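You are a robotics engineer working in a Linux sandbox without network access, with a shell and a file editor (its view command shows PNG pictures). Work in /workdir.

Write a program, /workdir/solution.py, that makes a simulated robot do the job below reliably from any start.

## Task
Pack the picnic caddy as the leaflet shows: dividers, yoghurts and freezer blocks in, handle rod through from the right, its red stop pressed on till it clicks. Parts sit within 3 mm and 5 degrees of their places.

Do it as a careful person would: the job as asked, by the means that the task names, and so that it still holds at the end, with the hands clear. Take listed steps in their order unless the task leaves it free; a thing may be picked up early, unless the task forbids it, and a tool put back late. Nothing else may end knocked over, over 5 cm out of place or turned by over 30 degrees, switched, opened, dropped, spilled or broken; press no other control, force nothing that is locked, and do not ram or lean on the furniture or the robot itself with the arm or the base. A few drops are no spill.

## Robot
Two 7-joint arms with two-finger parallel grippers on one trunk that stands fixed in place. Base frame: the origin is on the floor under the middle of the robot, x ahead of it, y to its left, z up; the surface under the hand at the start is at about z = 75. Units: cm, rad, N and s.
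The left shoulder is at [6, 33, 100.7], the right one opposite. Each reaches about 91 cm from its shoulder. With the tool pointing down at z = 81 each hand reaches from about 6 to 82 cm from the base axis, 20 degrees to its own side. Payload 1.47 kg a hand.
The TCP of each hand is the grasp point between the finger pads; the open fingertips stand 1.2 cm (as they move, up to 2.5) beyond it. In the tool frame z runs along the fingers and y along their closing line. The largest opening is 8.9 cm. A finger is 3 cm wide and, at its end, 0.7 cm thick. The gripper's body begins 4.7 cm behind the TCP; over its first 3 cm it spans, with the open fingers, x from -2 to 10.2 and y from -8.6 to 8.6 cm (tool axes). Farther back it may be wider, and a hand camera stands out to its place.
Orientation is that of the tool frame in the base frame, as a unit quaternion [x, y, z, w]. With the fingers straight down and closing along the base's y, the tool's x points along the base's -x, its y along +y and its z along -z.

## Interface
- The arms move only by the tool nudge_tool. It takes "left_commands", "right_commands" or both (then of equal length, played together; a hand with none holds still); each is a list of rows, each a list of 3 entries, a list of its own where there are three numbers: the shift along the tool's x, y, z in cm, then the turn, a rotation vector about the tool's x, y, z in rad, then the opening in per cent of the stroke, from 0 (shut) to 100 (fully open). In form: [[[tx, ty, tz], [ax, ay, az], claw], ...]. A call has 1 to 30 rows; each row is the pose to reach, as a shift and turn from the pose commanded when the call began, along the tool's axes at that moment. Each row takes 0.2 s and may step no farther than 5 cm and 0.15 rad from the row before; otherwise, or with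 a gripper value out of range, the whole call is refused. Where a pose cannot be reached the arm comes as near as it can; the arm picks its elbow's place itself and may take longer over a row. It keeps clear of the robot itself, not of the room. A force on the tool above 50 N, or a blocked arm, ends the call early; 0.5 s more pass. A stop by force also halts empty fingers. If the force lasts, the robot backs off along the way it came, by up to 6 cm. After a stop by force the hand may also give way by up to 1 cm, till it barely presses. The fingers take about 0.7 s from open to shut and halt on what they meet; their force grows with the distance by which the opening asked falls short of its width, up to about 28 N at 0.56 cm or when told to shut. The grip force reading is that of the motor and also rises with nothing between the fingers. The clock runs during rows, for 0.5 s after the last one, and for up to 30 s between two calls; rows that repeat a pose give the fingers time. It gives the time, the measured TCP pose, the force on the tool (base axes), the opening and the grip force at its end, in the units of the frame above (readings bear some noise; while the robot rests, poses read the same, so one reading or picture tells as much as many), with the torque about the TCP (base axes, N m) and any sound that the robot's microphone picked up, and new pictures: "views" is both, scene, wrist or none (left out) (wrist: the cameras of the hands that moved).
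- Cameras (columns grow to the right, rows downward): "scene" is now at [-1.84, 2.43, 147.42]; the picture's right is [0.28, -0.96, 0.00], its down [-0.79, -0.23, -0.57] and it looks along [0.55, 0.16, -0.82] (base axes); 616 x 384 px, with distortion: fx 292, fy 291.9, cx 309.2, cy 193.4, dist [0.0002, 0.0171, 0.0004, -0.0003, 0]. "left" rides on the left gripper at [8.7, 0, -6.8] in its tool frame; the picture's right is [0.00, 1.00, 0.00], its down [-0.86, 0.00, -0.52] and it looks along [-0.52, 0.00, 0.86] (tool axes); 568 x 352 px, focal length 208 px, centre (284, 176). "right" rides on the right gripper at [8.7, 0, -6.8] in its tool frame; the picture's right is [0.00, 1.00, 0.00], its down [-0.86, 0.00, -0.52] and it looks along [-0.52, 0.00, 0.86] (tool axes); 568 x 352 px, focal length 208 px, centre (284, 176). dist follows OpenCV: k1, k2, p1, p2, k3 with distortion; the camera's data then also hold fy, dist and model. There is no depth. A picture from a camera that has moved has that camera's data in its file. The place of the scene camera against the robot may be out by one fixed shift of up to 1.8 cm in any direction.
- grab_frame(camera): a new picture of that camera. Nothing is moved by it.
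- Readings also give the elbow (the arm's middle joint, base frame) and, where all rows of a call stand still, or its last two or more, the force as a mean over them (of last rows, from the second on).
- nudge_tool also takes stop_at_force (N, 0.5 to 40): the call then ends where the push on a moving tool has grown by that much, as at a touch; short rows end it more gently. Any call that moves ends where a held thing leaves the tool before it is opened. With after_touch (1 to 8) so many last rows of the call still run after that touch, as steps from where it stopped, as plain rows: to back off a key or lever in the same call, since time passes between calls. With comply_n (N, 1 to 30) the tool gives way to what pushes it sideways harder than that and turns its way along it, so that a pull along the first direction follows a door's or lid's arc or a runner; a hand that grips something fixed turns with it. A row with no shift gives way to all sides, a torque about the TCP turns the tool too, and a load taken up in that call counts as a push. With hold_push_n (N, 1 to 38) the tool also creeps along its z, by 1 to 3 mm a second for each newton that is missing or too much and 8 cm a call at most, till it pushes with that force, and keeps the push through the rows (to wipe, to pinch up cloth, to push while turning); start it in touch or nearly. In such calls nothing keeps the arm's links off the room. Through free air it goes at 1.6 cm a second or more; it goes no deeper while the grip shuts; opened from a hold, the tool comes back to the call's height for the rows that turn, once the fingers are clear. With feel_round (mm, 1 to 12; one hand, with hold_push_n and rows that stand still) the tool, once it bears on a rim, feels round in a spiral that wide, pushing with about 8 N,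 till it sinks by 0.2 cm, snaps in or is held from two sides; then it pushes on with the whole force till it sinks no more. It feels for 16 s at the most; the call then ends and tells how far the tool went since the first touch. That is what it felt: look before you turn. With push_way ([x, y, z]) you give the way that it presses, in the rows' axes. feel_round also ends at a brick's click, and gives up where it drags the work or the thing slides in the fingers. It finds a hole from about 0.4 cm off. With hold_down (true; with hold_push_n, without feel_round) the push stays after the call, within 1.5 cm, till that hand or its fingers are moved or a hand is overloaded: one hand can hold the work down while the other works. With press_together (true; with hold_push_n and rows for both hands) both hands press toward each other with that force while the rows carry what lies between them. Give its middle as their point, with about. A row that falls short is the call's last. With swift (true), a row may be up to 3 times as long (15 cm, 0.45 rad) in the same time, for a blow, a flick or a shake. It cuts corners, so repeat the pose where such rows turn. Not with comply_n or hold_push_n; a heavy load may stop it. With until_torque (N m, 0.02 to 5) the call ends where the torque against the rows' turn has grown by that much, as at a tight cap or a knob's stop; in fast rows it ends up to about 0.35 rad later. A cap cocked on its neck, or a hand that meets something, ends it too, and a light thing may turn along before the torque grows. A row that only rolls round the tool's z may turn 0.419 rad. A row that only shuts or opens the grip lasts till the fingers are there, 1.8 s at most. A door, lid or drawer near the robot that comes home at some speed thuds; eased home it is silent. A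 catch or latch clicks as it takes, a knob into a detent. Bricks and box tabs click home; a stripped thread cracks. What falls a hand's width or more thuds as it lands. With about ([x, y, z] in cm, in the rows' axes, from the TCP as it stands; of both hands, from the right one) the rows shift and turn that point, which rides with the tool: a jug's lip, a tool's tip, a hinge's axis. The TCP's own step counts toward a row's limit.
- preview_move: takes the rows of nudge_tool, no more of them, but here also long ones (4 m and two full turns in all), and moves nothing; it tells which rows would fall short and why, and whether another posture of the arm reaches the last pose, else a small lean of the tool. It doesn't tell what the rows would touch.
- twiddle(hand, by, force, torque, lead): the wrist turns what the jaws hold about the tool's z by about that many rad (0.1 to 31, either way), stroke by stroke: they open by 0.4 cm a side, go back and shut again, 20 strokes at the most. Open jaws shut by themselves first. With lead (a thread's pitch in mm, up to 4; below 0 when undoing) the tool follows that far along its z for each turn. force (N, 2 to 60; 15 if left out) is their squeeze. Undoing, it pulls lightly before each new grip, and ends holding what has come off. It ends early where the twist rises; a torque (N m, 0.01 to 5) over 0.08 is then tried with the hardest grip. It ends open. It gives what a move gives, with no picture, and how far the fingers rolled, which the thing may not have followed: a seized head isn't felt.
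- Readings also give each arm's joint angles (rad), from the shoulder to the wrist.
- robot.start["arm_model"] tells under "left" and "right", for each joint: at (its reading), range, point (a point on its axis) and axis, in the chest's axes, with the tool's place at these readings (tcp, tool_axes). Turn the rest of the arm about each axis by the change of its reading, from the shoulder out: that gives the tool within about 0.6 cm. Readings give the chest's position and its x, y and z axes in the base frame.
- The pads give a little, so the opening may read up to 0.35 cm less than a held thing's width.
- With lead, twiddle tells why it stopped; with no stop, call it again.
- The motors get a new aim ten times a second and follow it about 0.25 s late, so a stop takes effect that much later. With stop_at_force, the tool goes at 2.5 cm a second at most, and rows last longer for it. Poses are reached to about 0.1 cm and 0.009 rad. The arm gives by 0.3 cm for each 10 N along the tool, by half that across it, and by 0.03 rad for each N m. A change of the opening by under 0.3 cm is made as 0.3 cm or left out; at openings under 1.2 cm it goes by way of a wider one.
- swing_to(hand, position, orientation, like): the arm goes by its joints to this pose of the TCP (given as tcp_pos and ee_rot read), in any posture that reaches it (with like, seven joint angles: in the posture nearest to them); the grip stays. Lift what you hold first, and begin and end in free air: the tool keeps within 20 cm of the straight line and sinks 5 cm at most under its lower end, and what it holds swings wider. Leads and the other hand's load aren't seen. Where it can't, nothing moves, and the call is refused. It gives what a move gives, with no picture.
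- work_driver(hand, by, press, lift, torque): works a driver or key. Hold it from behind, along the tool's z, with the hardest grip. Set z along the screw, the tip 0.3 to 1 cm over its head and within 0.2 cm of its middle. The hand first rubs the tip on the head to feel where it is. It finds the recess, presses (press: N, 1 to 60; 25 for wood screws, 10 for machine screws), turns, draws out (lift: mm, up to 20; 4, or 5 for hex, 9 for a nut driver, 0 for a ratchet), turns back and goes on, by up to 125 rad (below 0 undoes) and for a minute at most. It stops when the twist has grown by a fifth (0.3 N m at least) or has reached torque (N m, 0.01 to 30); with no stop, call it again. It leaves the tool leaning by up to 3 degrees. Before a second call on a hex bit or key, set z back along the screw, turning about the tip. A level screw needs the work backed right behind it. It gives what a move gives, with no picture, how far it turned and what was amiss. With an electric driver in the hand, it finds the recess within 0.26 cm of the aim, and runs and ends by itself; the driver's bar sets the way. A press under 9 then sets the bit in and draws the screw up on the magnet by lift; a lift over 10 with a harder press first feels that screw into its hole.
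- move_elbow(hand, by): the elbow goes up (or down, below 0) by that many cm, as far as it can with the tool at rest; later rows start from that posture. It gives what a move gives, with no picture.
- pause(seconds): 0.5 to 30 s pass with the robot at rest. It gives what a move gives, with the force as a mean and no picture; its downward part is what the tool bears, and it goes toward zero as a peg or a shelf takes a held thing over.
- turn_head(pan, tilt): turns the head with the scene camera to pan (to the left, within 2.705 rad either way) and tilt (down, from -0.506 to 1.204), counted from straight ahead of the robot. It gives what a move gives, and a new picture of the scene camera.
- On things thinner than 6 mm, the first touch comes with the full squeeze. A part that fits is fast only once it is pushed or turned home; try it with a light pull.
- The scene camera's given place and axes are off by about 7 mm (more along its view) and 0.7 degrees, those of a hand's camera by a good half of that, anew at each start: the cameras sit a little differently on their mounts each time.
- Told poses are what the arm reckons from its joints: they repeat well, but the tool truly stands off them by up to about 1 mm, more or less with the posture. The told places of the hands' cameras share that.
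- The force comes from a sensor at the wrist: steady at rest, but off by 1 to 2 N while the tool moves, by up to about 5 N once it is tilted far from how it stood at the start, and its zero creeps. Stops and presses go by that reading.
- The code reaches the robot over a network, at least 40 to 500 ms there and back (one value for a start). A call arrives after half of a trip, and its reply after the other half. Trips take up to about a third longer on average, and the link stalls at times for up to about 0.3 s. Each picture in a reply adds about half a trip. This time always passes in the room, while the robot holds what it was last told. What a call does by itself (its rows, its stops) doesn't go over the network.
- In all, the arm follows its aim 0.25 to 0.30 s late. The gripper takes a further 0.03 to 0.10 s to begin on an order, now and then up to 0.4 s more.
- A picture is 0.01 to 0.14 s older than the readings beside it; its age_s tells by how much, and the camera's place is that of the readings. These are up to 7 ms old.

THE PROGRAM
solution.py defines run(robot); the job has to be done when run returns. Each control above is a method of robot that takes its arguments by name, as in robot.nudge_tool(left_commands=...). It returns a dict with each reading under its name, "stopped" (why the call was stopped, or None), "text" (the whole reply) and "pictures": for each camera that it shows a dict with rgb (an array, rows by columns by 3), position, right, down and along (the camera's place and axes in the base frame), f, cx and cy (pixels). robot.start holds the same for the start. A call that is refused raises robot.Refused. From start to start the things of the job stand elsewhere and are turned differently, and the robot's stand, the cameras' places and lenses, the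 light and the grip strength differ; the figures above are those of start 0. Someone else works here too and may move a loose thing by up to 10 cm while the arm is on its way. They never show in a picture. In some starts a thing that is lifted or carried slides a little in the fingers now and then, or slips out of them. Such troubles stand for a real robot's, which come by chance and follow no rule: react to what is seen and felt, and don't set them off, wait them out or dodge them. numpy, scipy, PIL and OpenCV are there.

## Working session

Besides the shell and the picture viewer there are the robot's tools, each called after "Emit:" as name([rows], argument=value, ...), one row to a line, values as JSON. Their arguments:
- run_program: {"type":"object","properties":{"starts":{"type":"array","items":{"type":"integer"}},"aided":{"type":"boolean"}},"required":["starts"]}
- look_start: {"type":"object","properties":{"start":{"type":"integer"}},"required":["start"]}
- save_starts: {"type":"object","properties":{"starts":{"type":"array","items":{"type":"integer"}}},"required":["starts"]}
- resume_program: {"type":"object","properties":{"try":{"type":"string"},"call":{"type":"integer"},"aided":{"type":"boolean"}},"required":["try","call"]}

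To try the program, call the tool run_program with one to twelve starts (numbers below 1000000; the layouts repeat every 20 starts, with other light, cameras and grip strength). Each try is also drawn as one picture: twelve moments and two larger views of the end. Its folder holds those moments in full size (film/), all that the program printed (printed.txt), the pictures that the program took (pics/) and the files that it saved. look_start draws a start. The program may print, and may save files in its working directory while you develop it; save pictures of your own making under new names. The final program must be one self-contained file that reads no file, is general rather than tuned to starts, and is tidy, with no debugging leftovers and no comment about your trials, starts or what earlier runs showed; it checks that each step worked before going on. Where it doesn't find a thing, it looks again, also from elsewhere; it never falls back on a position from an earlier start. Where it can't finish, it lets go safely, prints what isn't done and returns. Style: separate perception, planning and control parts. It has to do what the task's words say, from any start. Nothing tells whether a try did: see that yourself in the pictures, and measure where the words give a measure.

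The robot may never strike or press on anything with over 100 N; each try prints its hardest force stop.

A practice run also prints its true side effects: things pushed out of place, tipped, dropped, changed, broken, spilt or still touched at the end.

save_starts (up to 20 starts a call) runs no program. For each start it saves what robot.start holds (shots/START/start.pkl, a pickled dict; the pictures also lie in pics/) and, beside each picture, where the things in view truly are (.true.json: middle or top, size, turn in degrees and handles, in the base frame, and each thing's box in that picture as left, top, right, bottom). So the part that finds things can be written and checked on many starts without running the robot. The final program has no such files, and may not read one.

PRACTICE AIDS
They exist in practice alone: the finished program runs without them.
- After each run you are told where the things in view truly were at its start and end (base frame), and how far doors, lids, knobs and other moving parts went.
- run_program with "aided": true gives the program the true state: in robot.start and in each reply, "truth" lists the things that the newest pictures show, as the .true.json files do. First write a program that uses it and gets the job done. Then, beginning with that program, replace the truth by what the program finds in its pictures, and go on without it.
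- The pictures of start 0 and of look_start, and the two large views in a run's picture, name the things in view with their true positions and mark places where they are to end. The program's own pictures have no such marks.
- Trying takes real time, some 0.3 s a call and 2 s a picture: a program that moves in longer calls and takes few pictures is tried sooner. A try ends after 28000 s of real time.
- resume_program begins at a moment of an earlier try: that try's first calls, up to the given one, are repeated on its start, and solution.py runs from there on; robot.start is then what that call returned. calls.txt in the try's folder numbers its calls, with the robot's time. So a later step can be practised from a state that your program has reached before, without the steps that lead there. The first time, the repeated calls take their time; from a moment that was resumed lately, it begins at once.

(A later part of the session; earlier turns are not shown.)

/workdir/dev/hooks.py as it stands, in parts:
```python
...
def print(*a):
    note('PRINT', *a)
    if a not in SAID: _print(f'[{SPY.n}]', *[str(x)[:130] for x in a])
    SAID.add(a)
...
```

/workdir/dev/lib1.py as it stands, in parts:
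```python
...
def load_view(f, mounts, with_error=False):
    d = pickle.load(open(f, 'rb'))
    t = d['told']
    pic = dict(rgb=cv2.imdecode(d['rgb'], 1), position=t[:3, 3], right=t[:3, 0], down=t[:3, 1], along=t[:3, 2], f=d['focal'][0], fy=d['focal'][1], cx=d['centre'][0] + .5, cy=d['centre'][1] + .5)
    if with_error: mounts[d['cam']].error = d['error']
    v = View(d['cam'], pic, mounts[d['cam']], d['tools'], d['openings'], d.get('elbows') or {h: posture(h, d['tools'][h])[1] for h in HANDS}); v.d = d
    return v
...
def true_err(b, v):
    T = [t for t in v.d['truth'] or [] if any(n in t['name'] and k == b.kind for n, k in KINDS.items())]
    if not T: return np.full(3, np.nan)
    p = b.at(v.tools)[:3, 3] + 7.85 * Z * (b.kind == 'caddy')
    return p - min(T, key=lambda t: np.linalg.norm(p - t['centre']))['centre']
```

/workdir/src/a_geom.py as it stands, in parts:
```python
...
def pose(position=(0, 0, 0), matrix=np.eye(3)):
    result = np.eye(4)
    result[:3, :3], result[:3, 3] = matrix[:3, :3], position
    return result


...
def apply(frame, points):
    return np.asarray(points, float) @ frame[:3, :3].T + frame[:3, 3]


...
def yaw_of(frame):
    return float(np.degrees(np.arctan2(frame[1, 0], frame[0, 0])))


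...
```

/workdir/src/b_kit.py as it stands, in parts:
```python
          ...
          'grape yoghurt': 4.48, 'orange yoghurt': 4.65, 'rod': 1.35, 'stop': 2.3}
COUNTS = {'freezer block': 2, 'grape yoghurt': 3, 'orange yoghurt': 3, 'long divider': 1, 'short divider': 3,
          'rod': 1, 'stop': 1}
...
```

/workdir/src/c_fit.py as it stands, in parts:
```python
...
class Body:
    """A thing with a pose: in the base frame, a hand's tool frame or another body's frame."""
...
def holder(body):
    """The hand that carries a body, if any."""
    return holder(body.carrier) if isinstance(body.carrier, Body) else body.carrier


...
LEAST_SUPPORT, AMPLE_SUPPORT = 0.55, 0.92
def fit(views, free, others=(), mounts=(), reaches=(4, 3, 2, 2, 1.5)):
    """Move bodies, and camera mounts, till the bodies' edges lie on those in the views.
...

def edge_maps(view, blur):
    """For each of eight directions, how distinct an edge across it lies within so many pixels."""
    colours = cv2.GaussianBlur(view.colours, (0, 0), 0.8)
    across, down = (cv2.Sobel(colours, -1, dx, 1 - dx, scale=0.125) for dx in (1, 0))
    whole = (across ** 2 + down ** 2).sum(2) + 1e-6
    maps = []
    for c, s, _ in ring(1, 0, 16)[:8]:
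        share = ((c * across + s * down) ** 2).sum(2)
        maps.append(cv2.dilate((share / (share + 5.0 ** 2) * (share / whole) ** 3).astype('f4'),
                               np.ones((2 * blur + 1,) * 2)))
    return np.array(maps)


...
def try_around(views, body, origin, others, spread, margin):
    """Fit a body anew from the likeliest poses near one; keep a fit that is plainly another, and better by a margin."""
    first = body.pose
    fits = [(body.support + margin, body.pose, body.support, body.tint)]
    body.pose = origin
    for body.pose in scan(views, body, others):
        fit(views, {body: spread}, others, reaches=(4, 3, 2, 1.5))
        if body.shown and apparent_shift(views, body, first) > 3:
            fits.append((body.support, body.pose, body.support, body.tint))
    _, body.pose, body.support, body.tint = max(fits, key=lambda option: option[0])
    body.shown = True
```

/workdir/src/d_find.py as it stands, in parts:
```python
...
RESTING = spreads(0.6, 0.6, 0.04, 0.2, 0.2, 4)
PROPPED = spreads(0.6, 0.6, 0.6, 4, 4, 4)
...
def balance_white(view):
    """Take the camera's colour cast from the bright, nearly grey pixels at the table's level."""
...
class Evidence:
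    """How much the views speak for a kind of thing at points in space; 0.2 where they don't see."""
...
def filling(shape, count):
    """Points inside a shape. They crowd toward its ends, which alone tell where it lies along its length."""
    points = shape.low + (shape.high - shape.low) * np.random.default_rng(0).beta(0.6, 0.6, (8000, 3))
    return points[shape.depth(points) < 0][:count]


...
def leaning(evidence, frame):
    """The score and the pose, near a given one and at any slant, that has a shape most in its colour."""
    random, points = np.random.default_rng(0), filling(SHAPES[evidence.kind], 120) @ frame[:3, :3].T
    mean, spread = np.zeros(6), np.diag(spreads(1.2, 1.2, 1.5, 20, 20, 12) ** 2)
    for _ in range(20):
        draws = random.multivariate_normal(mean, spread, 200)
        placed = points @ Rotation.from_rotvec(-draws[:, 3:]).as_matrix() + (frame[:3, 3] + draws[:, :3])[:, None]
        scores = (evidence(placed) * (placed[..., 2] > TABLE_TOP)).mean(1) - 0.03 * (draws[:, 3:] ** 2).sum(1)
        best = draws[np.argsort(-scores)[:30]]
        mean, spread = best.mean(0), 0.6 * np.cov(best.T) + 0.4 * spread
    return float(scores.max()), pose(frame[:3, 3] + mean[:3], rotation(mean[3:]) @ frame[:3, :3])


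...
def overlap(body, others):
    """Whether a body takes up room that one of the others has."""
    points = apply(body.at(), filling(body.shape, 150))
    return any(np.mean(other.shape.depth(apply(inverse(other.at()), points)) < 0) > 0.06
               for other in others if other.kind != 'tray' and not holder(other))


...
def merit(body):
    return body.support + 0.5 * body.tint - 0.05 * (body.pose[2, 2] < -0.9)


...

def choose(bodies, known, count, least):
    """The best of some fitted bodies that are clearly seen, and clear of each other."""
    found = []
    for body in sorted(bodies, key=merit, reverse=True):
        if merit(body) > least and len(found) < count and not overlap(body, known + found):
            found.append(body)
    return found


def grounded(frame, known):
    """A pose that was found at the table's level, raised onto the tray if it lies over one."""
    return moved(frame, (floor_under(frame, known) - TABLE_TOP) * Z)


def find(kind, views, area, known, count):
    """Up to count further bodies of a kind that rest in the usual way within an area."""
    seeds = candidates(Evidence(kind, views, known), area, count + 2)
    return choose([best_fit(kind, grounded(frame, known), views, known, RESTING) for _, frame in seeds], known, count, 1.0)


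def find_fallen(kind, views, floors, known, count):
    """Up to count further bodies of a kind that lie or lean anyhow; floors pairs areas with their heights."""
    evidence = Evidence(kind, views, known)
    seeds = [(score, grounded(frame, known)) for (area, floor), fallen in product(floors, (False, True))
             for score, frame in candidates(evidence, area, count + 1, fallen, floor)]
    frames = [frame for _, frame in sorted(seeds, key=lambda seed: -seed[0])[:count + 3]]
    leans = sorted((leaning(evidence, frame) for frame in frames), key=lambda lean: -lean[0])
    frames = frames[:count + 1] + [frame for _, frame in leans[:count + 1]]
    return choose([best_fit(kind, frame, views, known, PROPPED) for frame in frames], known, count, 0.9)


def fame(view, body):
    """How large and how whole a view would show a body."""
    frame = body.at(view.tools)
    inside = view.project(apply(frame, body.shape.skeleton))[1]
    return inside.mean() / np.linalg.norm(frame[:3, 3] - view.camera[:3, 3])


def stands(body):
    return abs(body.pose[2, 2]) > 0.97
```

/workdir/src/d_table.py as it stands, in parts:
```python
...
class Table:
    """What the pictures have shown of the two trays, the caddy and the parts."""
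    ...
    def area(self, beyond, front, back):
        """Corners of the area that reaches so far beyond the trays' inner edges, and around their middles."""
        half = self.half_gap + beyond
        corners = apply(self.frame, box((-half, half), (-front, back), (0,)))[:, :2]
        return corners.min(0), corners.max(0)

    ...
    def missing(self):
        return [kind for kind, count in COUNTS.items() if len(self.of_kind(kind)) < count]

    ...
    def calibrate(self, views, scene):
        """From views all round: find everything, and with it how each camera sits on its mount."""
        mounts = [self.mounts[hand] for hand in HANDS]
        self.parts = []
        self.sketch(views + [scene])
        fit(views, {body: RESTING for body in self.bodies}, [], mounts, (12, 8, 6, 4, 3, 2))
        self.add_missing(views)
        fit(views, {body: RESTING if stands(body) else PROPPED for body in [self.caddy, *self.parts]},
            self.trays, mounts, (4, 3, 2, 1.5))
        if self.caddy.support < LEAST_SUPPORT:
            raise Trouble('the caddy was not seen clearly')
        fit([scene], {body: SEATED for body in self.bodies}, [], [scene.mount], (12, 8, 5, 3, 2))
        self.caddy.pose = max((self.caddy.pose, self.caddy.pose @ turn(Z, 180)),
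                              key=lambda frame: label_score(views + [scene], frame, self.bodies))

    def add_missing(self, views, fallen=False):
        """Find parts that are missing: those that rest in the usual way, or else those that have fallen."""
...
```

```bash
cd /workdir; cat old/src_020/d_find.py; cat dev/k2.py dev/lib1.py dev/hooks.py dev/build.py
```

```text
# ======================================================================================
# Perception: finding things by their colour and shape
# ======================================================================================

YAW_STEPS = {'tray': 3, 'caddy': 5, 'short divider': 6, 'long divider': 3, 'rod': 2.5}
ON_A_TRAY = ('freezer block', 'grape yoghurt', 'orange yoghurt', 'short divider')
UPSIDE_DOWN = turn(X, 180)
RESTING = spreads(0.6, 0.6, 0.04, 0.2, 0.2, 4)
PROPPED = spreads(0.6, 0.6, 0.6, 4, 4, 4)


def pixel_grid(view):
    return np.stack(np.meshgrid(*map(np.arange, view.size)), -1)


def balance_white(view):
    """Take the camera's colour cast from the bright, nearly grey pixels at the table's level."""
    spots = view.on_level(pixel_grid(view)[::3, ::3], TABLE_TOP)
    colours = view.rgb[::3, ::3][(np.abs(spots[..., :2] - [42, 15]) < [20, 50]).all(-1)].astype('f4')
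    colours = colours[(colours.max(1) < 250) & (colours.min(1) > 0.8 * colours.max(1))]
    if len(colours) > 100:
        colours = colours[colours.sum(1) >= np.median(colours.sum(1))]
        view.mount.gains = np.median(colours.mean(1, keepdims=True) / colours, axis=0)


def uncovered(view, bodies):
    """1 for the pixels that show neither an arm nor one of the bodies, else 0."""
    mask = np.ones(view.rgb.shape[:2], 'f4')
    for solids, frame in view.arms + [(body.shape, body.at(view.tools)) for body in bodies]:
        for corners in solids.corners:
            points = apply(frame, corners)
            if (apply(inverse(view.camera), points)[:, 2] > 0.5).all():
                cv2.fillConvexPoly(mask, cv2.convexHull(view.project(points)[0].round().astype(np.int32)), 0.0)
    return cv2.erode(mask, np.ones((3, 3)))


def attitudes(kind, fallen):
    """The ways, up to a half turn, in which a kind of thing stands or lies."""
    if kind == 'rod' or fallen:
        tipped = turn(X if 'divider' in kind else Y, 90)
        return [turn(Z, yaw) @ tipped for yaw in np.arange(0, 180, YAW_STEPS.get(kind, 12))]
    if kind == 'freezer block':
        return [turn(Z, yaw) for yaw in range(0, 90, 10)]
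    return [turn(Z, yaw) for yaw in np.arange(0, 180, YAW_STEPS.get(kind, 180))]


def probes(shape, attitude, cell):
    """The pose of a shape at rest on a level, points inside it, and points just beside it.

    The points crowd toward the ends, since only those tell where a long thing lies along its length.
    """
    corners = apply(attitude, np.vstack(shape.corners))
    frame = moved(attitude, -corners[:, 2].min() * Z)
    random = np.random.default_rng(0)
    points = shape.low + (shape.high - shape.low) * random.beta(0.6, 0.6, (8000, 3))
    inside = apply(frame, points[shape.depth(points) < 0][:round(400 * cell ** 1.5 + 50)])
    beside = inside.copy()
    for index, point in enumerate(beside):
        axis, side = index % 2, index % 4 // 2 * 2 - 1
        point[axis] = side * (np.abs(corners[:, axis]).max() + random.uniform(1, 3.5) * cell)
    return frame, inside, beside


def candidates(kind, views, area, known, fallen, count):
    """The likeliest poses within an area, given by its corners, from where the views show the colour."""
    shape, cell = SHAPES[kind], 0.8 if kind in ('tray', 'caddy') else 0.4
    rim = int(np.linalg.norm(np.maximum(-shape.low, shape.high)[:2 if kind == 'tray' else 3]) / cell) + 8
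    xs, ys = (np.arange(low - rim * cell, high + rim * cell, cell) for low, high in zip(*area))
    grid = np.stack(np.meshgrid(xs, ys, [TABLE_TOP + TRAY_FLOOR], indexing='ij'), -1)[:, :, 0]
    alike = [body for body in known if abs(TINTS[body.kind][0] - TINTS[kind][0]) < 32 and body.kind != 'tray' or body.kind == kind]
    maps = []
    for view in views:
        seen = uncovered(view, alike)
        for cover in ON_A_TRAY if kind == 'tray' else ():
            seen *= 1 - cv2.dilate(view.likeness(cover), np.ones((3, 3)))
        maps.append(np.dstack([view.likeness(kind) * seen, seen]))

    @lru_cache(None)
    def level(height):
        layers = []
        for view, image in zip(views, maps):
            points = grid + height * cell * Z
            pixels, inside = view.project(points)
            nearness = 30 ** 2 / ((points - view.camera[:3, 3]) ** 2).sum(-1)
            layers.append(sample(image, pixels) * (inside * nearness)[..., None])
        like, seen = np.moveaxis(sum(layers), -1, 0)
        return (like + 0.005) / (seen + 0.025)

    def mean_at(points):
        return sum(level(k)[rim + i:len(xs) - rim + i, rim + j:len(ys) - rim + j]
                   for i, j, k in np.round(points / cell).astype(int)) / len(points)

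    turns = attitudes(kind, fallen)
    frame, inside, beside = probes(shape, turns[0], cell)
    spins = [attitude @ inverse(turns[0]) for attitude in turns]
    scores = np.array([mean_at(apply(spin, inside)) - 0.7 * mean_at(apply(spin, beside)) for spin in spins])
    best = scores.max(0)
    peaks = np.argwhere((best >= cv2.dilate(best, np.ones((7, 7)))) & (best > max(0.15, 0.4 * best.max())))
    peaks = sorted(peaks, key=lambda peak: -best[tuple(peak)])[:count]
    return [(float(best[i, j]), moved(spins[scores[:, i, j].argmax()] @ frame, grid[rim + i, rim + j] - TRAY_FLOOR * Z))
            for i, j in peaks]


def floor_under(frame, known):
    """The height of the tray or the table under a pose."""
    on_tray = any((np.abs(apply(inverse(body.pose), frame[:3, 3])) < body.shape.high)[:2].all()
                  for body in known if body.kind == 'tray')
    return TABLE_TOP + TRAY_FLOOR * on_tray


def overlap(body, others):
    """Whether a body takes up room that one of the others has."""
    points = probes(body.shape, np.eye(4), 0.4)[1] + body.shape.low[2] * Z
    return any(np.mean(other.shape.depth(apply(inverse(other.at()) @ body.at(), points)) < 0) > 0.06
               for other in others if other.kind != 'tray' and not holder(other))


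def variants(kind, frame, fallen):
    """Poses that the colour alone hardly tells from a given one."""
    frames = [frame]
    if kind == 'freezer block' and not fallen:
        frames += [frame @ turn(Z, 30), frame @ turn(Z, -30)]
    if kind == 'rod':
        frames += [moved(frame, ROD_CRADLE * Z)]
    if fallen or kind in ('rod', 'stop'):
        frames += [frame @ UPSIDE_DOWN for frame in frames]
    return frames


def merit(body):
    return body.support + 0.5 * body.tint - 0.1 * (body.pose[2, 2] < -0.9)


def find(kind, views, area, known, count, fallen=False):
    """Up to count further bodies of a kind that the views show within an area."""
    options = []
    for score, frame in candidates(kind, views, area, known, fallen, count + 2):
        frame = moved(frame, (floor_under(frame, known) - TABLE_TOP) * Z)
        bodies = [Body(kind, variant) for variant in variants(kind, frame, fallen)]
        near = sorted(views, key=lambda view: -fame(view, bodies[0]))[:4]
        for body in bodies:
            fit(near, {body: RESTING}, known, reaches=(8, 5, 3, 2))
            if 0.4 < body.support < AMPLE_SUPPORT and (kind == 'rod' or 'divider' in kind):
                try_around(near, body, body.pose, known, RESTING, 0.0)
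            if not stands(body):
                fit(near, {body: PROPPED}, known)
        options += [(score + merit(body), body) for body in bodies]
    found = []
    for total, body in sorted(options, key=lambda option: -option[0]):
        if total > 1.15 and len(found) < count and not overlap(body, known + found):
            found.append(body)
    return found


def fame(view, body):
    """How large and how whole a view would show a body."""
    frame = body.at(view.tools)
    inside = view.project(apply(frame, body.shape.skeleton))[1]
    return inside.mean() / np.linalg.norm(frame[:3, 3] - view.camera[:3, 3])


def stands(body):
    return abs(body.pose[2, 2]) > 0.9
# regression: calibrate on the logged survey views
exec(open('/workdir/dev/lib1.py').read())
def one(run):
    fs=sorted(glob.glob(run+'/v*.pkl'))[:12]; T=Table(); V=[load_view(f,T.mounts) for f in fs]
    for v in V[:3]: balance_white(v)
    t0=time.time()
    try: T.calibrate(V[3:11],V[11])
    except Trouble as e: return f'{run} {e}'
    E=[(np.abs(true_err(b,V[0])).max(),b) for b in T.bodies[2:]]; w=max(E,key=lambda e:e[0])
    rod=T.of_kind('rod')[0]
    return f"{run[14:]} {T.missing()} worst {w[0]:.2f} {w[1].kind} | rod {true_err(rod,V[0])} s{rod.support:.2f} t{rod.tint:.2f} dir {(inverse(T.frame)@rod.pose)[:3,2]} | min s {min(b.support for b in T.bodies[2:]):.2f} t {min(b.tint for b in T.bodies[2:]):.2f} {time.time()-t0:.0f}s"
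if __name__=='__main__':
    import multiprocessing as mp
    cv2.setNumThreads(1)
    with mp.Pool(2) as p:
        for r in p.imap(one,sorted(sum((glob.glob(f'/workdir/runs/{a}*') for a in sys.argv[1:]),[]))): print(r,flush=True)
import glob, json, pickle, sys, time
exec(''.join(open(f).read() for f in sorted(glob.glob('/workdir/src/*.py'))))
np.set_printoptions(precision=2, suppress=True, linewidth=200)
KINDS = {'picnic caddy': 'caddy', 'short divider': 'short divider', 'long divider': 'long divider', 'freezer block': 'freezer block',
         'grape yoghurt': 'grape yoghurt', 'orange yoghurt': 'orange yoghurt', 'handle rod': 'rod', 'red end stop': 'stop'}
def true_bodies(s):
    T = json.load(open(f'/workdir/shots/{s % 20}/pics/000_scene.true.json'))['things']
    L = [t for t in T if 'long div' in t['name']][0]; I = [t for t in T if 'sealed' in t['name'] or 'freezer' in t['name']]
    B = [Body('tray', flat(*L['centre'][:2], 75, L['yaw']) @ shift(y=-8)), Body('tray', flat(*np.mean([t['centre'][:2] for t in I], 0), 75, I[0]['yaw']))]
    for t in T:
        k = [v for n, v in KINDS.items() if n in t['name']]
        if k:
            c = list(t['centre'])
            if k[0] == 'caddy': c[2] = 75
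            B.append(Body(k[0], flat(*c, t['yaw']) if k[0] != 'rod' else flat(*c, L['yaw']) @ turn(Y, 90)))
    return B
def new_mounts():
    m = {hand: Mount(spreads(0.4, 0.4, 0.5, 0.6, 0.6, 0.6)) for hand in HANDS}
    m['scene'] = Mount(spreads(1.2, 1.2, 1.2, 0.8, 0.8, 0.8)); return m
def start_views(s, mounts):
    st = pickle.load(open(f'/workdir/shots/{s}/start.pkl', 'rb'))
    class R: start = st
    a = Arms(R)
    return [View(c, st['pictures'][c], mounts[c], a.tools, a.openings, a.elbows) for c in ('scene', 'left', 'right')], a
def load_view(f, mounts, with_error=False):
    d = pickle.load(open(f, 'rb'))
    t = d['told']
    pic = dict(rgb=cv2.imdecode(d['rgb'], 1), position=t[:3, 3], right=t[:3, 0], down=t[:3, 1], along=t[:3, 2], f=d['focal'][0], fy=d['focal'][1], cx=d['centre'][0] + .5, cy=d['centre'][1] + .5)
    if with_error: mounts[d['cam']].error = d['error']
    v = View(d['cam'], pic, mounts[d['cam']], d['tools'], d['openings'], d.get('elbows') or {h: posture(h, d['tools'][h])[1] for h in HANDS}); v.d = d
    return v
def labels(view, bodies, step=2):
    """ray cast: index of body per sampled pixel, and the hit point in the body's frame"""
    px = np.stack(np.meshgrid(np.arange(0, view.size[0], step), np.arange(0, view.size[1], step)), -1)
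    rays = view.rays(px.reshape(-1, 2)); eye = view.camera[:3, 3]
    best = np.full(len(rays), 1e9); lab = np.full(len(rays), -1); hit = np.zeros((len(rays), 3))
    for i, (sol, fr) in enumerate([(b.shape, b.at(view.tools)) for b in bodies] + view.arms):
        back = inverse(fr); e = apply(back, eye); r = rays @ back[:3, :3].T
        idx = np.nonzero(sol.may_block(e, e + 200 * r))[0]
        if not len(idx): continue
        rate = (r[idx].astype('f4') @ sol.normals).reshape(len(idx), *sol.planes.shape[:2]); rate[rate == 0] = 1e-9
        cr = -(sol.planes[..., :3] @ e + sol.planes[..., 3]) / rate
        en = np.where(rate < 0, cr, 0).max(2); lv = np.where(rate > 0, cr, 1e9).min(2)
        t = np.where(lv > en, en, 1e9).min(1); w = t < best[idx]
        best[idx[w]] = t[w]; lab[idx[w]] = i if i < len(bodies) else -2; hit[idx[w]] = e + r[idx[w]] * t[w, None]
    return lab.reshape(px.shape[:2]), hit.reshape(*px.shape[:2], 3), px
def draw(view, bodies, s=2):
    im = cv2.resize(view.rgb[..., ::-1], None, fx=s, fy=s, interpolation=cv2.INTER_CUBIC).copy()
    for b in bodies:
        t = Trace(view, b, [o for o in bodies if o is not b])
        if len(t.points):
            for p in t.place()[1]: cv2.circle(im, tuple(np.round(((p + .5) * s - .5) * 8).astype(int)), 6, (0, 255, 0), -1, cv2.LINE_AA, 3)
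    return im if view.name == 'scene' else im[::-1, ::-1]
def load_table(d, mounts=None):
    T = Table()
    if mounts: T.mounts = mounts
    B = [Body(b[0], inverse(d['tools'][b[2]]) @ b[1], b[2]) if b[2] else Body(b[0], b[1]) for b in d['bodies']]
    T.trays, T.caddy, T.parts = B[:2], B[2], B[3:]
    for p in T.parts:
        if not p.carrier and not T.caddy.carrier: T.rest(p, p.pose)
    return T
def true_err(b, v):
    T = [t for t in v.d['truth'] or [] if any(n in t['name'] and k == b.kind for n, k in KINDS.items())]
    if not T: return np.full(3, np.nan)
    p = b.at(v.tools)[:3, 3] + 7.85 * Z * (b.kind == 'caddy')
    return p - min(T, key=lambda t: np.linalg.norm(p - t['centre']))['centre']


# ---- development hooks ----
import pickle, time, traceback, json
np.set_printoptions(precision=2, suppress=True, linewidth=200)
KINDS = {'picnic caddy': 'caddy', 'short divider': 'short divider', 'long divider': 'long divider', 'freezer block': 'freezer block',
         'grape yoghurt': 'grape yoghurt', 'orange yoghurt': 'orange yoghurt', 'handle rod': 'rod', 'red end stop': 'stop'}
_print = print
def note(*a):
    with open('notes.txt', 'a') as f: _print(SPY.n, round(SPY.clock), *a, file=f)
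def print(*a):
    note('PRINT', *a)
    if a not in SAID: _print(f'[{SPY.n}]', *[str(x)[:130] for x in a])
    SAID.add(a)
SAID = set()
class Spy:
    def __init__(s, robot): s.r = robot; s.start = robot.start; s.Refused = robot.Refused; s.n = 0; s.truth = robot.start.get('truth'); s.clock = 0
    def __getattr__(s, name):
        def call(**kw):
            s.n += 1
            r = getattr(s.r, name)(**kw)
            if r.get('truth'): s.truth = r['truth']
            s.clock = r.get('clock', s.clock)
            if 'left_elbow' in r:
                with open('log.txt', 'a') as f: _print(s.n, name, r['clock'], {k: v for k, v in kw.items() if 'commands' not in k}, *[(h[0].upper(), len(kw.get(h + '_commands', [])), r[h + '_tcp_pos'], r[h + '_elbow'], r[h + '_joint angles'][6], r[h + '_opening'], r[h + '_wrist_force']) for h in HANDS if h + '_commands' in kw or kw.get('hand') == h], 'STOP' if r['stopped'] else '', file=f)
            for ln in r.get('text', '').splitlines():
                if not ln.startswith(('clock', 'left_', 'right_', 'chest', 'head', 'left joints', 'right joints')) and 'as much as was asked' not in ln and name not in ('grab_frame', 'move_elbow'): note('   !', name, ln[:300], '| heard:', r.get('heard'))
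            return r
        return call
SPY = None
_view = Pilot.view
def view(self, camera, pictures):
    v = _view(self, camera, pictures); v.n = SPY.n; v.truth = SPY.truth
    d = dict(cam=camera, rgb=cv2.imencode('.png', v.rgb)[1], told=v.told, focal=v.focal, centre=v.centre, tools=v.tools, openings=self.openings, elbows=self.elbows, truth=SPY.truth, error=v.mount.error, gains=v.mount.gains,
             bodies=[(b.kind, b.at(v.tools), holder(b), b.carrier is self.table.caddy) for b in self.table.bodies], clock=SPY.clock)
    pickle.dump(d, open('v%04d.pkl' % v.n, 'wb'))
    return v
Pilot.view = view
_fit = fit
def fit(views, free, *a, **k):
    tr = _fit(views, free, *a, **k)
    for v in views: v.traces = [(t.place()[1], t.linearise()[0], t.strength) for t in tr if t.view is v]
    return tr
def overlay(views):
    for v in views:
        s = 2
        im = cv2.resize(v.rgb[..., ::-1], None, fx=s, fy=s, interpolation=cv2.INTER_CUBIC).copy()
        for t in getattr(v, 'traces', []):
            for p, e, st in zip(*t):
                c = (0, 0, 0) if st < .15 else (0, 255, 0) if abs(e) < .5 else (0, 255, 255) if abs(e) < 1 else (0, 0, 255)
                cv2.circle(im, tuple(np.round(((p + .5) * s - .5) * 8).astype(int)), 6, c, -1, cv2.LINE_AA, 3)
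        cv2.imwrite('o%04d.jpg' % v.n, im if v.name == 'scene' else im[::-1, ::-1], [1, 85])
def true_error(b, views):
    T = [t for v in views for t in v.truth or [] if any(n in t['name'] and k == b.kind for n, k in KINDS.items())]
    if not T: return ''
    p = b.at(views[-1].tools)[:3, 3] + 7.85 * Z * (b.kind == 'caddy')
    t = min(T, key=lambda t: np.linalg.norm(p - t['centre']))
    return f"err{(p - t['centre']).round(2)} tilt {t['tilt']}"
_confirm = Table.confirm
def confirm(self, views, *bodies):
    before = [b.pose for b in bodies]
    out = _confirm(self, views, *bodies)
    for v in views:
        tr = [t for t in (Trace(v, b, [o for o in self.bodies if o is not b]) for b in bodies) if len(t.points) > 3]
        for t in tr: t.measure(1.5)
        v.traces = [(t.place()[1], t.linearise()[0], t.strength) for t in tr]
    overlay(views)
    note('  see', '+'.join(v.name[0] for v in views), *[f"| {b.kind}{'@' + b.carrier[0] if b.carrier in HANDS else ''} s{b.support:.2f}{'' if b.shown else '?'} d{gap(p, b.pose)[0]:.2f}/{gap(p, b.pose)[1]:.1f} {true_error(b, views)}" for p, b in zip(before, bodies)])
    return out
Table.confirm = confirm
def wrap_method(cls, name, after=None, before=None):
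    f = getattr(cls, name)
    def g(self, *a, **k):
        if before: before(self, *a, **k)
        r = f(self, *a, **k)
        if after: after(self, r, *a, **k)
        return r
    setattr(cls, name, g)
wrap_method(Job, 'attempt', before=lambda s, name, step: note('STEP', name))
wrap_method(Job, 'recover', before=lambda s: note('RECOVER'))
wrap_method(Table, 'calibrate', after=lambda s, r, views, scene: (overlay(views + [scene]), note('calibrated', s.missing(), 'caddy', s.caddy.pose[:2, 3], round(yaw_of(s.caddy.pose)), *[f'| {b.kind[:6]} {true_error(b, [scene])}' for b in s.bodies[2:]])))
wrap_method(Table, 'forget', before=lambda s, p, tools: note('FORGET', p.kind, p.at(tools)[:3, 3]))
wrap_method(Table, 'rest', after=lambda s, r, p, f: note('  rest', p.kind, 'in caddy' if p.carrier else '', p.pose[:3, 3], p.pose[:3, 2], round(p.support, 2)) if s.caddy.support and SPY.n > 40 else 0)
wrap_method(Pilot, 'close_on', after=lambda s, r, w, o: note('  grip', w.hand, w.part.kind, 'asked', round(s.asked[w.hand], 2), 'got', s.openings[w.hand], s.state[w.hand + '_grip_force']))
wrap_method(Pilot, 'feel', after=lambda s, r, hand, goal, force, step=0: note('  feel', hand, force, r, 'short', (s.tools[hand] - goal)[:3, 3], s.force(hand)))
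wrap_method(Pilot, 'advance_both', after=lambda s, r, way: note('  both', round(way, 2), s.force('left'), s.force('right'), s.tools['left'][:3, 3], s.tools['right'][:3, 3], s.clicked))
_plan_pick = plan_pick
def plan_pick(table, parts, targets):
    t0 = time.time(); c, w = _plan_pick(table, parts, targets)
    note('  plan', parts[0].kind, round(c, 2), w.hand, w.part.at()[:3, 3], 'yaw', round(lean_and_yaw(w.part.at() @ w.grip)[1]), 'open', round(w.opening, 2), f'{time.time() - t0:.1f}s')
    return c, w
_plan_turn = plan_turn
def plan_turn(table, goal, lift):
    r = _plan_turn(table, goal, lift); note('  turn', round(r[0], 2), r[1].hand, r[1].grip[:3, 3], 'to', goal[:2, 3]); return r
_run = run
def run(robot):
    global SPY
    SPY = Spy(robot)
    try: _run(SPY)
    except Exception: note(traceback.format_exc()); _print('CRASH', traceback.format_exc()[-200:])
    _print('calls', SPY.n, 'clock', round(SPY.clock))
import sys,glob
parts=[open(f).read() for f in sorted(glob.glob('/workdir/src/*.py'))]
parts+=[open('/workdir/dev/'+f).read() for f in sys.argv[1:]]
s=''.join(parts); compile(s,'solution.py','exec'); open('/workdir/solution.py','w').write(s); print(len(s.splitlines()),'lines')
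```

```bash
cd /workdir; cat > dev/k4.py <<'EOF'
# debug: candidates in calibrate
exec(open('/workdir/dev/lib1.py').read())
run, kind = sys.argv[1], sys.argv[2]
fs=sorted(glob.glob('/workdir/runs/'+run+'/v*.pkl'))[:12]; T=Table(); V=[load_view(f,T.mounts) for f in fs]
for v in V[:3]: balance_white(v)
_c=candidates
def candidates(ev,*a,**k):
    r=_c(ev,*a,**k)
    if ev.kind==kind:
        for s,f in r: print('cand',round(s,2),f[:3,3],round(yaw_of(f)),true_err(Body(kind,f),V[0]))
    return r
_b=best_fit
def best_fit(k,*a):
    b=_b(k,*a)
    if k==kind: print('fit',b.pose[:3,3],round(b.support,2),round(b.tint,2),true_err(b,V[0]), round(yaw_of(b.pose)))
    return b
T.calibrate(V[3:11],V[11]); print(T.missing())
EOF
export OMP_NUM_THREADS=1 OPENBLAS_NUM_THREADS=1; (python dev/k4.py 019_start0 'short divider' > /tmp/a.txt &  python dev/k4.py 020_start27 'freezer block' > /tmp/b.txt; wait); cat /tmp/a.txt /tmp/b.txt
```

```text
cand 0.65 [37.84 58.8  77.4 ] 90 [ 0.14  0.4  -0.4 ]
cand 0.63 [47.84 45.6  77.4 ] 90 [ 5.14  2.   -0.4 ]
cand 0.57 [47.84 57.2  77.4 ] 90 [ 5.14 -1.2  -0.4 ]
cand 0.53 [47.84 54.   77.4 ] 90 [ 5.14 -4.4  -0.4 ]
cand 0.51 [47.84 49.6  77.4 ] 90 [ 5.14  6.   -0.4 ]
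fit [37.81 58.67 77.81] 0.92 0.89 [0.11 0.27 0.01] 90
fit [47.71 45.28 77.8 ] 0.8 0.9 [5.01 1.68 0.  ] 89
fit [47.75 54.55 77.81] 0.81 0.94 [ 5.05 -3.85  0.01] 90
fit [47.73 50.89 77.81] 0.79 0.95 [5.03 7.29 0.01] 90
fit [47.73 50.87 77.82] 0.78 0.95 [5.03 7.27 0.02] 90
['short divider']
cand 0.5 [ 44.16 -31.58  79.85] 0 [-0.14 -0.48 -0.35]
cand 0.44 [ 53.36 -31.98  79.85] 20 [-0.14 -0.88 -0.35]
cand 0.32 [ 53.76 -34.78  79.85] 0 [ 0.26 -3.68 -0.35]
fit [ 44.24 -31.27  80.23] 0.79 0.54 [-0.06 -0.17  0.03] -1
fit [ 53.54 -31.22  80.25] 0.74 0.42 [ 0.04 -0.12  0.05] -1
fit [ 53.67 -34.75  80.24] 0.41 0.32 [ 0.17 -3.65  0.04] 4
['freezer block']
```

```bash
cd /workdir; export OMP_NUM_THREADS=1 OPENBLAS_NUM_THREADS=1; (python dev/k4.py 019_start0 'long divider' > /tmp/a.txt &  python dev/k4.py 020_start29 'long divider' > /tmp/b.txt; wait); cat /tmp/a.txt /tmp/b.txt
```

```text
cand 0.75 [47.84 51.2  77.4 ] 90 [ 0.34  0.2  -0.4 ]
cand 0.53 [43.04 52.4  77.4 ] 90 [-4.46  1.4  -0.4 ]
cand 0.52 [43.04 49.6  77.4 ] 90 [-4.46 -1.4  -0.4 ]
fit [47.75 51.   77.82] 0.75 0.91 [ 0.25 -0.    0.02] 90
fit [42.86 50.27 77.87] 0.84 0.77 [-4.64 -0.73  0.07] 90
fit [43.09 49.33 77.85] 0.72 0.51 [-4.41 -1.67  0.05] 90
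['short divider']
cand 0.66 [51.62 50.11 77.4 ] 90 [ 0.02  0.21 -0.4 ]
cand 0.45 [46.82 48.51 77.4 ] 93 [-4.78 -1.39 -0.4 ]
cand 0.41 [46.82 50.91 77.4 ] 90 [-4.78  1.01 -0.4 ]
fit [51.65 49.95 77.84] 0.95 0.8 [0.05 0.05 0.04] 91
fit [46.91 48.19 77.81] 0.78 0.55 [-4.69 -1.71  0.01] 91
fit [46.8  51.32 77.86] 0.83 0.65 [-4.8   1.42  0.06] 91
['short divider']
```

```bash
cd /workdir; python - <<'EOF'
s=open('src/d_find.py').read()
a=s.index('def choose('); b=s.index('def grounded(')
s=s[:a]+'''def choose(kind, seeds, views, known, count, spread):
    """Fit a body to each of some scored poses; gives the best of those that are clearly seen and clear of each other."""
    bodies = [best_fit(kind, frame, views, known, spread) for _, frame in seeds]
    totals = [score + merit(body) for (score, _), body in zip(seeds, bodies)]
    found = []
    for index in np.argsort(totals)[::-1]:
        if totals[index] > 1.15 and len(found) < count and not overlap(bodies[index], known + found):
            found.append(bodies[index])
    return found


'''+s[b:]
s=s.replace('''    return choose([best_fit(kind, grounded(frame, known), views, known, RESTING) for _, frame in seeds], known, count, 1.0)
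''','''    return choose(kind, [(score, grounded(frame, known)) for score, frame in seeds], views, known, count, RESTING)
''')
a=s.index('    frames = [frame for _, frame in sorted(seeds'); b=s.index('def fame(')
s=s[:a]+'''    seeds = sorted(seeds, key=lambda seed: -seed[0])[:count + 3]
    leans = sorted((leaning(evidence, frame) for _, frame in seeds), key=lambda lean: -lean[0])
    return choose(kind, seeds[:count + 1] + leans[:count + 1], views, known, count, PROPPED)


'''+s[b:]
s=s.replace("return float(scores.max()), pose(","return float(scores.max()) - 0.2, pose(")
open('src/d_find.py','w').write(s)
EOF
export OMP_NUM_THREADS=1 OPENBLAS_NUM_THREADS=1; time python dev/k2.py 017 018 019 020
```

```text
017_start0 [] worst 0.13 short divider | rod [0.04 0.06 0.06] s0.95 t0.89 dir [1.   0.01 0.  ] | min s 0.48 t 0.85 27s
017_start1 [] worst 0.19 short divider | rod [ 0.02 -0.02  0.01] s0.92 t0.87 dir [ 1.    0.01 -0.  ] | min s 0.49 t 0.85 31s
017_start14 [] worst 0.40 short divider | rod [-0.09 -0.02 -0.01] s1.00 t0.94 dir [ 1.    0.03 -0.  ] | min s 0.76 t 0.83 32s
017_start2 [] worst 0.11 short divider | rod [-0.01 -0.03 -0.05] s0.95 t0.88 dir [ 1.   -0.06  0.  ] | min s 0.90 t 0.64 31s
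017_start3 [] worst 0.12 long divider | rod [-0.11  0.01 -0.  ] s0.92 t0.89 dir [ 1.   -0.07  0.  ] | min s 0.60 t 0.84 34s
017_start5 [] worst 0.11 grape yoghurt | rod [ 0.02  0.03 -0.1 ] s0.91 t0.83 dir [ 1.  0. -0.] | min s 0.51 t 0.75 31s
018_start1 [] worst 0.18 short divider | rod [ 0.01 -0.   -0.02] s0.92 t0.87 dir [ 1.    0.01 -0.  ] | min s 0.47 t 0.83 33s
018_start14 [] worst 0.15 stop | rod [-0.1  -0.04  0.  ] s0.99 t0.95 dir [ 1.    0.03 -0.  ] | min s 0.73 t 0.82 31s
019_start0 [] worst 3.07 short divider | rod [0.05 0.07 0.08] s0.94 t0.88 dir [1.   0.02 0.  ] | min s 0.57 t 0.74 34s
019_start2 [] worst 0.10 short divider | rod [ 0.   -0.02 -0.03] s0.96 t0.89 dir [ 1.   -0.05  0.  ] | min s 0.90 t 0.64 28s
019_start3 [] worst 0.13 long divider | rod [-0.11  0.02 -0.01] s0.92 t0.89 dir [ 1.   -0.07  0.  ] | min s 0.58 t 0.84 33s
019_start4 [] worst 0.18 short divider | rod [ 0.09  0.01 -0.09] s0.96 t0.37 dir [ 1.    0.01 -0.  ] | min s 0.71 t 0.37 32s
019_start5 ['freezer block'] worst 0.12 rod | rod [ 0.02  0.03 -0.12] s0.91 t0.83 dir [ 1.  0. -0.] | min s 0.51 t 0.78 27s
019_start6 [] worst 0.14 orange yoghurt | rod [-0.06  0.03 -0.02] s0.98 t0.85 dir [ 1.   -0.05  0.  ] | min s 0.70 t 0.70 31s
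020_start27 [] worst 0.13 short divider | rod [ 0.06  0.06 -0.05] s0.90 t0.79 dir [1.   0.02 0.  ] | min s 0.67 t 0.77 34s
020_start28 [] worst 0.12 grape yoghurt | rod [-0.01 -0.01 -0.07] s0.99 t0.87 dir [ 1.    0.02 -0.  ] | min s 0.49 t 0.85 30s
020_start29 ['short divider'] worst 3.09 short divider | rod [ 0.    0.1  -0.01] s0.97 t0.93 dir [1.   0.01 0.  ] | min s 0.55 t 0.73 26s
020_start30 [] worst 0.10 caddy | rod [-0.06 -0.01  0.05] s0.99 t0.88 dir [1.   0.03 0.  ] | min s 0.56 t 0.77 30s
020_start31 [] worst 0.19 short divider | rod [-0.07  0.03  0.01] s0.96 t0.24 dir [1.   0.03 0.  ] | min s 0.85 t 0.24 25s
020_start32 [] worst 0.12 caddy | rod [ 0.07  0.06 -0.06] s0.97 t0.87 dir [1.   0.01 0.  ] | min s 0.75 t 0.81 26s
real	5m8.701s
user	10m1.647s
sys	0m0.522s
```

```bash
cd /workdir; export OMP_NUM_THREADS=1 OPENBLAS_NUM_THREADS=1; (python dev/k4.py 019_start0 'short divider' > /tmp/a.txt &  python dev/k4.py 020_start29 'short divider' > /tmp/b.txt; wait); cat /tmp/a.txt /tmp/b.txt; python dev/k4.py 019_start5 'freezer block'; grep -n "calibrated" runs/019_start0/notes.txt runs/020_start29/notes.txt runs/019_start5/notes.txt | cut -c1-700
```

```text
cand 0.7 [43.04 43.6  77.4 ] 90 [ 0.34 -0.   -0.4 ]
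cand 0.65 [37.84 58.8  77.4 ] 90 [ 0.14  0.4  -0.4 ]
cand 0.64 [43.04 58.4  77.4 ] 90 [ 0.34 -0.   -0.4 ]
cand 0.38 [43.04 51.2  77.4 ] 90 [ 0.34 -7.2  -0.4 ]
cand 0.37 [43.04 48.4  77.4 ] 90 [ 0.34  4.8  -0.4 ]
fit [42.95 43.63 77.84] 0.72 0.85 [0.25 0.03 0.04] 89
fit [37.81 58.67 77.81] 0.92 0.89 [0.11 0.27 0.01] 90
fit [42.89 56.11 77.82] 0.82 0.5 [ 0.19 -2.29  0.02] 89
fit [42.85 49.7  77.83] 0.85 0.74 [0.15 6.1  0.03] 90
fit [42.85 49.7  77.84] 0.85 0.74 [0.15 6.1  0.04] 90
[]
cand 0.55 [47.22 42.51 77.4 ] 90 [ 0.32  0.11 -0.4 ]
cand 0.49 [46.82 56.91 77.4 ] 90 [ 0.22 -0.29 -0.4 ]
cand 0.35 [ 30.42 -20.69  77.4 ] 84 [-16.48 -63.09  -0.4 ]
cand 0.34 [ 30.42 -22.29  77.4 ] 72 [-16.48 -64.69  -0.4 ]
cand 0.28 [46.82 47.31 77.4 ] 96 [-0.08  4.91 -0.4 ]
fit [46.95 42.49 77.81] 0.88 0.74 [0.05 0.09 0.01] 91
fit [46.73 54.81 77.81] 0.81 0.45 [ 0.13 -2.39  0.01] 91
fit [ 29.82 -22.22  77.43] 0.29 0.86 [-17.08 -64.62  -0.37] 90
fit [ 31.56 -21.49  77.42] 0.23 0.47 [-15.34 -63.89  -0.38] 70
fit [46.9  45.77 77.82] 0.84 0.65 [-0.    3.37  0.02] 91
['short divider']
cand 0.47 [ 33.86 -41.98  79.85] 10 [-0.24  0.02 -0.35]
cand 0.44 [ 43.46 -43.58  79.85] 0 [ 0.16 -1.88 -0.35]
fit [ 34.   -42.2   80.25] 0.77 0.63 [-0.1  -0.2   0.05] 0
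fit [ 43.33 -43.07  80.25] 0.53 0.24 [ 0.03 -1.37  0.05] 3
['freezer block']
runs/019_start0/notes.txt:2:25 45 calibrated [] caddy [45.49 17.99] 130 | caddy err[-0.01 -0.01  0.11] tilt 0 | freeze err[ 0.03 -0.06  0.  ] tilt 0 | freeze err[ 0.02 -0.09  0.03] tilt 0 | grape  err[-0.06 -0.03  0.01] tilt 0 | grape  err[-0.01  0.02  0.  ] tilt 0 | grape  err[-0.06 -0.07  0.01] tilt 0 | orange err[-0.03 -0.04  0.05] tilt 0 | orange err[-0.05 -0.06  0.05] tilt 0 | orange err[-0.08 -0.08  0.05] tilt 0 | long d err[0.03 0.05 0.03] tilt 0 | short  err[0.06 0.03 0.03] tilt 0 | short  err[0.04 0.16 0.01] tilt 0 | short  err[0.06 0.13 0.01] tilt 0 | rod err[0.04 0.06 0.07] tilt 90 | stop err[ 0.02  0.12 -0.01] tilt 0
runs/020_start29/notes.txt:2:24 45 calibrated ['short divider'] caddy [53.85 19.86] -85 | caddy err[0.05 0.06 0.1 ] tilt 0 | freeze err[-0.06 -0.03  0.01] tilt 0 | freeze err[-0.03 -0.02  0.01] tilt 0 | grape  err[ 0.04  0.02 -0.  ] tilt 0 | grape  err[ 0.04  0.04 -0.01] tilt 0 | grape  err[-0.04 -0.04 -0.  ] tilt 0 | orange err[0.02 0.02 0.01] tilt 0 | orange err[0.   0.03 0.01] tilt 0 | orange err[-0.07 -0.02  0.01] tilt 0 | long d err[-0.01  0.1   0.04] tilt 0 | short  err[0.07 0.13 0.01] tilt 0 | short  err[0.08 0.15 0.01] tilt 0 | rod err[-0.    0.09 -0.01] tilt 90 | stop err[ 0.02  0.15 -0.01] tilt 0
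runs/019_start5/notes.txt:2:25 56 calibrated [] caddy [49.04  0.02] -96 | caddy err[0.04 0.02 0.06] tilt 0 | freeze err[-0.05 -0.1   0.04] tilt 0 | freeze err[-0.   -0.07  0.05] tilt 0 | grape  err[ 0.02 -0.05  0.03] tilt 0 | grape  err[ 0.04 -0.04  0.01] tilt 0 | grape  err[ 0.   -0.11  0.02] tilt 0 | orange err[-0.01 -0.1   0.03] tilt 0 | orange err[ 0.03 -0.08  0.02] tilt 0 | orange err[-0.03 -0.11  0.04] tilt 0 | long d err[-0.01 -0.02 -0.01] tilt 0 | short  err[ 0.03 -0.02  0.02] tilt 0 | short  err[0.05 0.05 0.  ] tilt 0 | short  err[ 0.04  0.05 -0.02] tilt 0 | rod err[ 0.02  0.03 -0.11] tilt 90 | stop err[-0.01  0.03 -0.02] tilt 0
```

```bash
cd /workdir; python - <<'EOF'
s=open('src/d_find.py').read()
a=s.index('def merit('); b=s.index('def best_fit(')
s=s[:a]+s[b:]
a=s.index('def choose('); b=s.index('def grounded(')
s=s[:a]+'''def choose(evidence, frames, views, known, count, spread):
    """Fit a body at each of some poses; gives the best of those that are clearly seen and clear of each other."""
    bodies = [best_fit(evidence.kind, frame, views, known, spread) for frame in frames]
    totals = [merit(body) + evidence(apply(body.pose, filling(body.shape, 150))[None]).mean() for body in bodies]
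    found = []
    for index in np.argsort(totals)[::-1]:
        if totals[index] > 1.35 and len(found) < count and not overlap(bodies[index], known + found):
            found.append(bodies[index])
    return found


'''+s[b:]
a=s.index('def find(kind'); b=s.index('def fame(')
s=s[:a]+'''def find(kind, views, area, known, count):
    """Up to count further bodies of a kind that rest in the usual way within an area."""
    evidence = Evidence(kind, views, known)
    frames = [grounded(frame, known) for _, frame in candidates(evidence, area, count + 2)]
    return choose(evidence, frames, views, known, count, RESTING)


def find_fallen(kind, views, floors, known, count):
    """Up to count further bodies of a kind that lie or lean anyhow; floors pairs areas with their heights."""
    evidence = Evidence(kind, views, known)
    seeds = [seed for (area, floor), fallen in product(floors, (False, True))
             for seed in candidates(evidence, area, count + 1, fallen, floor)]
    frames = [grounded(frame, known) for frame in best_of(seeds, count + 3)]
    frames = frames[:count + 1] + best_of([leaning(evidence, frame) for frame in frames], count + 1)
    return choose(evidence, frames, views, known, count, PROPPED)


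def best_of(scored, count):
    return [frame for _, frame in sorted(scored, key=lambda pair: -pair[0])[:count]]


'''+s[b:]
s=s.replace("return float(scores.max()) - 0.2, pose(","return float(scores.max()), pose(")
open('src/d_find.py','w').write(s)
s=open('src/c_fit.py').read()
s=s.replace('''def edge_maps(''','''def merit(body):
    """How well a fitted body's outline and colour agree with the views; standing on its head is less likely."""
    return body.support + 0.5 * body.tint - 0.05 * (body.pose[2, 2] < -0.9 and not holder(body))


def edge_maps(''')
s=s.replace("fits = [(body.support + margin,","fits = [(merit(body) + margin,").replace("fits.append((body.support, body.pose,","fits.append((merit(body), body.pose,")
open('src/c_fit.py','w').write(s)
s=open('src/b_kit.py').read()
s=s.replace("COUNTS = {'freezer block': 2, 'grape yoghurt': 3, 'orange yoghurt': 3, 'long divider': 1, 'short divider': 3,","COUNTS = {'orange yoghurt': 3, 'grape yoghurt': 3, 'freezer block': 2, 'long divider': 1, 'short divider': 3,")
open('src/b_kit.py','w').write(s)
s=open('src/d_table.py').read()
old=s[s.index("        self.add_missing(views)\n        fit(views, {body: RESTING if"):s.index("        if self.caddy.support < LEAST_SUPPORT")]
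s=s.replace(old,'''        for _ in range(2):
            self.add_missing(views)
            fit(views, {body: RESTING if stands(body) else PROPPED for body in [self.caddy, *self.parts]},
                self.trays, mounts, (4, 3, 2, 1.5))
''')
open('src/d_table.py','w').write(s)
EOF
cat > dev/k2.py <<'EOF'
# regression: calibrate on the logged survey views
exec(open('/workdir/dev/lib1.py').read())
_choose=choose
def choose(ev,frames,views,known,count,spread):
    global best_fit
    L=[]; _b=best_fit
    def best_fit(*a):
        b=_b(*a); L.append(b); return b
    r=_choose(ev,frames,views,known,count,spread); best_fit=_b
    for b in L:
        e=np.abs(true_err(b,views[0])).max(); t=merit(b)+ev(apply(b.pose,filling(b.shape,150))[None]).mean()
        ST.append((b.kind,e<0.7,t,b in r))
    return r
def one(run):
    global ST; ST=[]
    fs=sorted(glob.glob(run+'/v*.pkl'))[:12]; T=Table(); V=[load_view(f,T.mounts) for f in fs]
    for v in V[:3]: balance_white(v)
    t0=time.time()
    try: T.calibrate(V[3:11],V[11])
    except Trouble as e: return f'{run} {e}'
    E=[(np.abs(true_err(b,V[0])).max(),b) for b in T.bodies[2:]]; w=max(E,key=lambda e:e[0])
    lo=min((s for s in ST if s[1]),key=lambda s:s[2]); hi=max([s for s in ST if not s[1]]+[('',0,0)],key=lambda s:s[2]); ws=min(T.bodies[2:],key=lambda b:b.support)
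    return f"{run[14:]} {T.missing()} worst {w[0]:.2f} {w[1].kind} | true min {lo[0][:6]} {lo[2]:.2f} false max {hi[0][:6]} {hi[2]:.2f} | min s {ws.support:.2f} {ws.kind[:6]} t {min(b.tint for b in T.bodies[2:]):.2f} {time.time()-t0:.0f}s"
if __name__=='__main__':
    import multiprocessing as mp
    cv2.setNumThreads(1)
    with mp.Pool(2) as p:
        for r in p.imap(one,sorted(sum((glob.glob(f'/workdir/runs/{a}*') for a in sys.argv[1:]),[]))): print(r,flush=True)
EOF
export OMP_NUM_THREADS=1 OPENBLAS_NUM_THREADS=1; time python dev/k2.py 017 018 019 020
```

```text
017_start0 [] worst 0.12 short divider | true min orange 1.94 false max long d 2.06 | min s 0.46 long d t 0.85 26s
017_start1 [] worst 0.19 short divider | true min grape  1.84 false max long d 2.10 | min s 0.48 long d t 0.85 29s
017_start14 [] worst 0.40 short divider | true min short  1.88 false max long d 1.77 | min s 0.76 long d t 0.86 30s
017_start2 [] worst 0.10 short divider | true min orange 1.93 false max long d 2.03 | min s 0.91 long d t 0.64 29s
017_start3 [] worst 0.12 long divider | true min orange 1.99 false max long d 1.98 | min s 0.60 long d t 0.84 34s
017_start5 [] worst 0.12 grape yoghurt | true min short  1.62 false max long d 2.07 | min s 0.51 long d t 0.75 32s
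018_start1 [] worst 0.18 short divider | true min grape  1.87 false max long d 2.10 | min s 0.46 long d t 0.83 34s
018_start14 [] worst 0.15 stop | true min short  1.83 false max long d 1.75 | min s 0.74 long d t 0.82 31s
019_start0 [] worst 3.66 short divider | true min orange 1.94 false max long d 2.03 | min s 0.55 long d t 0.75 33s
019_start2 [] worst 0.10 grape yoghurt | true min orange 1.85 false max long d 1.96 | min s 0.93 long d t 0.64 24s
019_start3 [] worst 0.13 long divider | true min orange 2.02 false max long d 2.08 | min s 0.58 long d t 0.84 32s
019_start4 [] worst 1.36 rod | true min orange 1.82 false max long d 2.05 | min s 0.75 rod t 0.34 32s
019_start5 [] worst 0.12 rod | true min orange 1.95 false max long d 2.10 | min s 0.51 long d t 0.75 28s
019_start6 [] worst 0.14 orange yoghurt | true min orange 1.78 false max long d 1.89 | min s 0.72 long d t 0.70 34s
020_start27 [] worst 0.14 short divider | true min orange 1.89 false max long d 1.95 | min s 0.66 long d t 0.77 34s
020_start28 [] worst 0.13 grape yoghurt | true min short  1.91 false max long d 2.01 | min s 0.51 long d t 0.85 26s
020_start29 [] worst 65.70 short divider | true min short  1.66 false max long d 1.78 | min s 0.17 short  t 0.00 27s
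020_start30 [] worst 0.09 caddy | true min orange 1.96 false max long d 2.09 | min s 0.60 long d t 0.77 31s
020_start31 [] worst 0.18 short divider | true min short  1.61 false max long d 1.91 | min s 0.84 long d t 0.24 30s
020_start32 [] worst 0.13 short divider | true min orange 1.85 false max long d 1.99 | min s 0.76 long d t 0.81 27s
real	5m5.409s
user	10m0.638s
sys	0m0.839s
```

```bash
cd /workdir; cat dev/k1.py; ls shots | tr '\n' ' '; ls runs/019_start4 | head -30 | tr '\n' ' '
```

```text
exec(open('/workdir/dev/lib1.py').read())
import collections
def tinted(trace):
    _,px,n,_=trace.place()
    at=(px-2.5*n)[trace.outline]
    return sample(likeness(trace.view,trace.body.kind),at[None])[0]
R=collections.defaultdict(list)
for f in sorted(glob.glob('/workdir/runs/01[89]*/v*.pkl'))[::4]:
    d=pickle.load(open(f,'rb'))
    if len(d['bodies'])<10: continue
    v=load_view(f,new_mounts(),True); v.mount.gains=d['gains']
    B=[Body(k,p) for k,p,h,c in d['bodies']]
    for b,(k,p,h,c) in zip(B,d['bodies']):
        if k=='tray': continue
        t=Trace(v,b,[o for o in B if o is not b])
        if t.outline.sum()>20: R[k].append((tinted(t).mean(),f[14:],bool(h),c))
for k,r in R.items():
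    a=np.array([x[0] for x in r]); print(k,len(a),np.percentile(a,[0,2,10,50,90]).round(2),[(round(float(x[0]),2),x[1]) for x in sorted(r)[:4]])
0 1 10 11 12 13 14 15 16 17 18 19 2 3 4 5 6 7 8 9 calls.txt film film.png log.txt notes.txt o0005.jpg o0007.jpg o0009.jpg o0011.jpg o0016.jpg o0018.jpg o0020.jpg o0022.jpg o0024.jpg o0028.jpg o0039.jpg o0040.jpg o0044.jpg o0052.jpg o0053.jpg o0055.jpg o0056.jpg o0058.jpg o0059.jpg o0064.jpg o0065.jpg o0069.jpg o0078.jpg o0079.jpg o0081.jpg 
```

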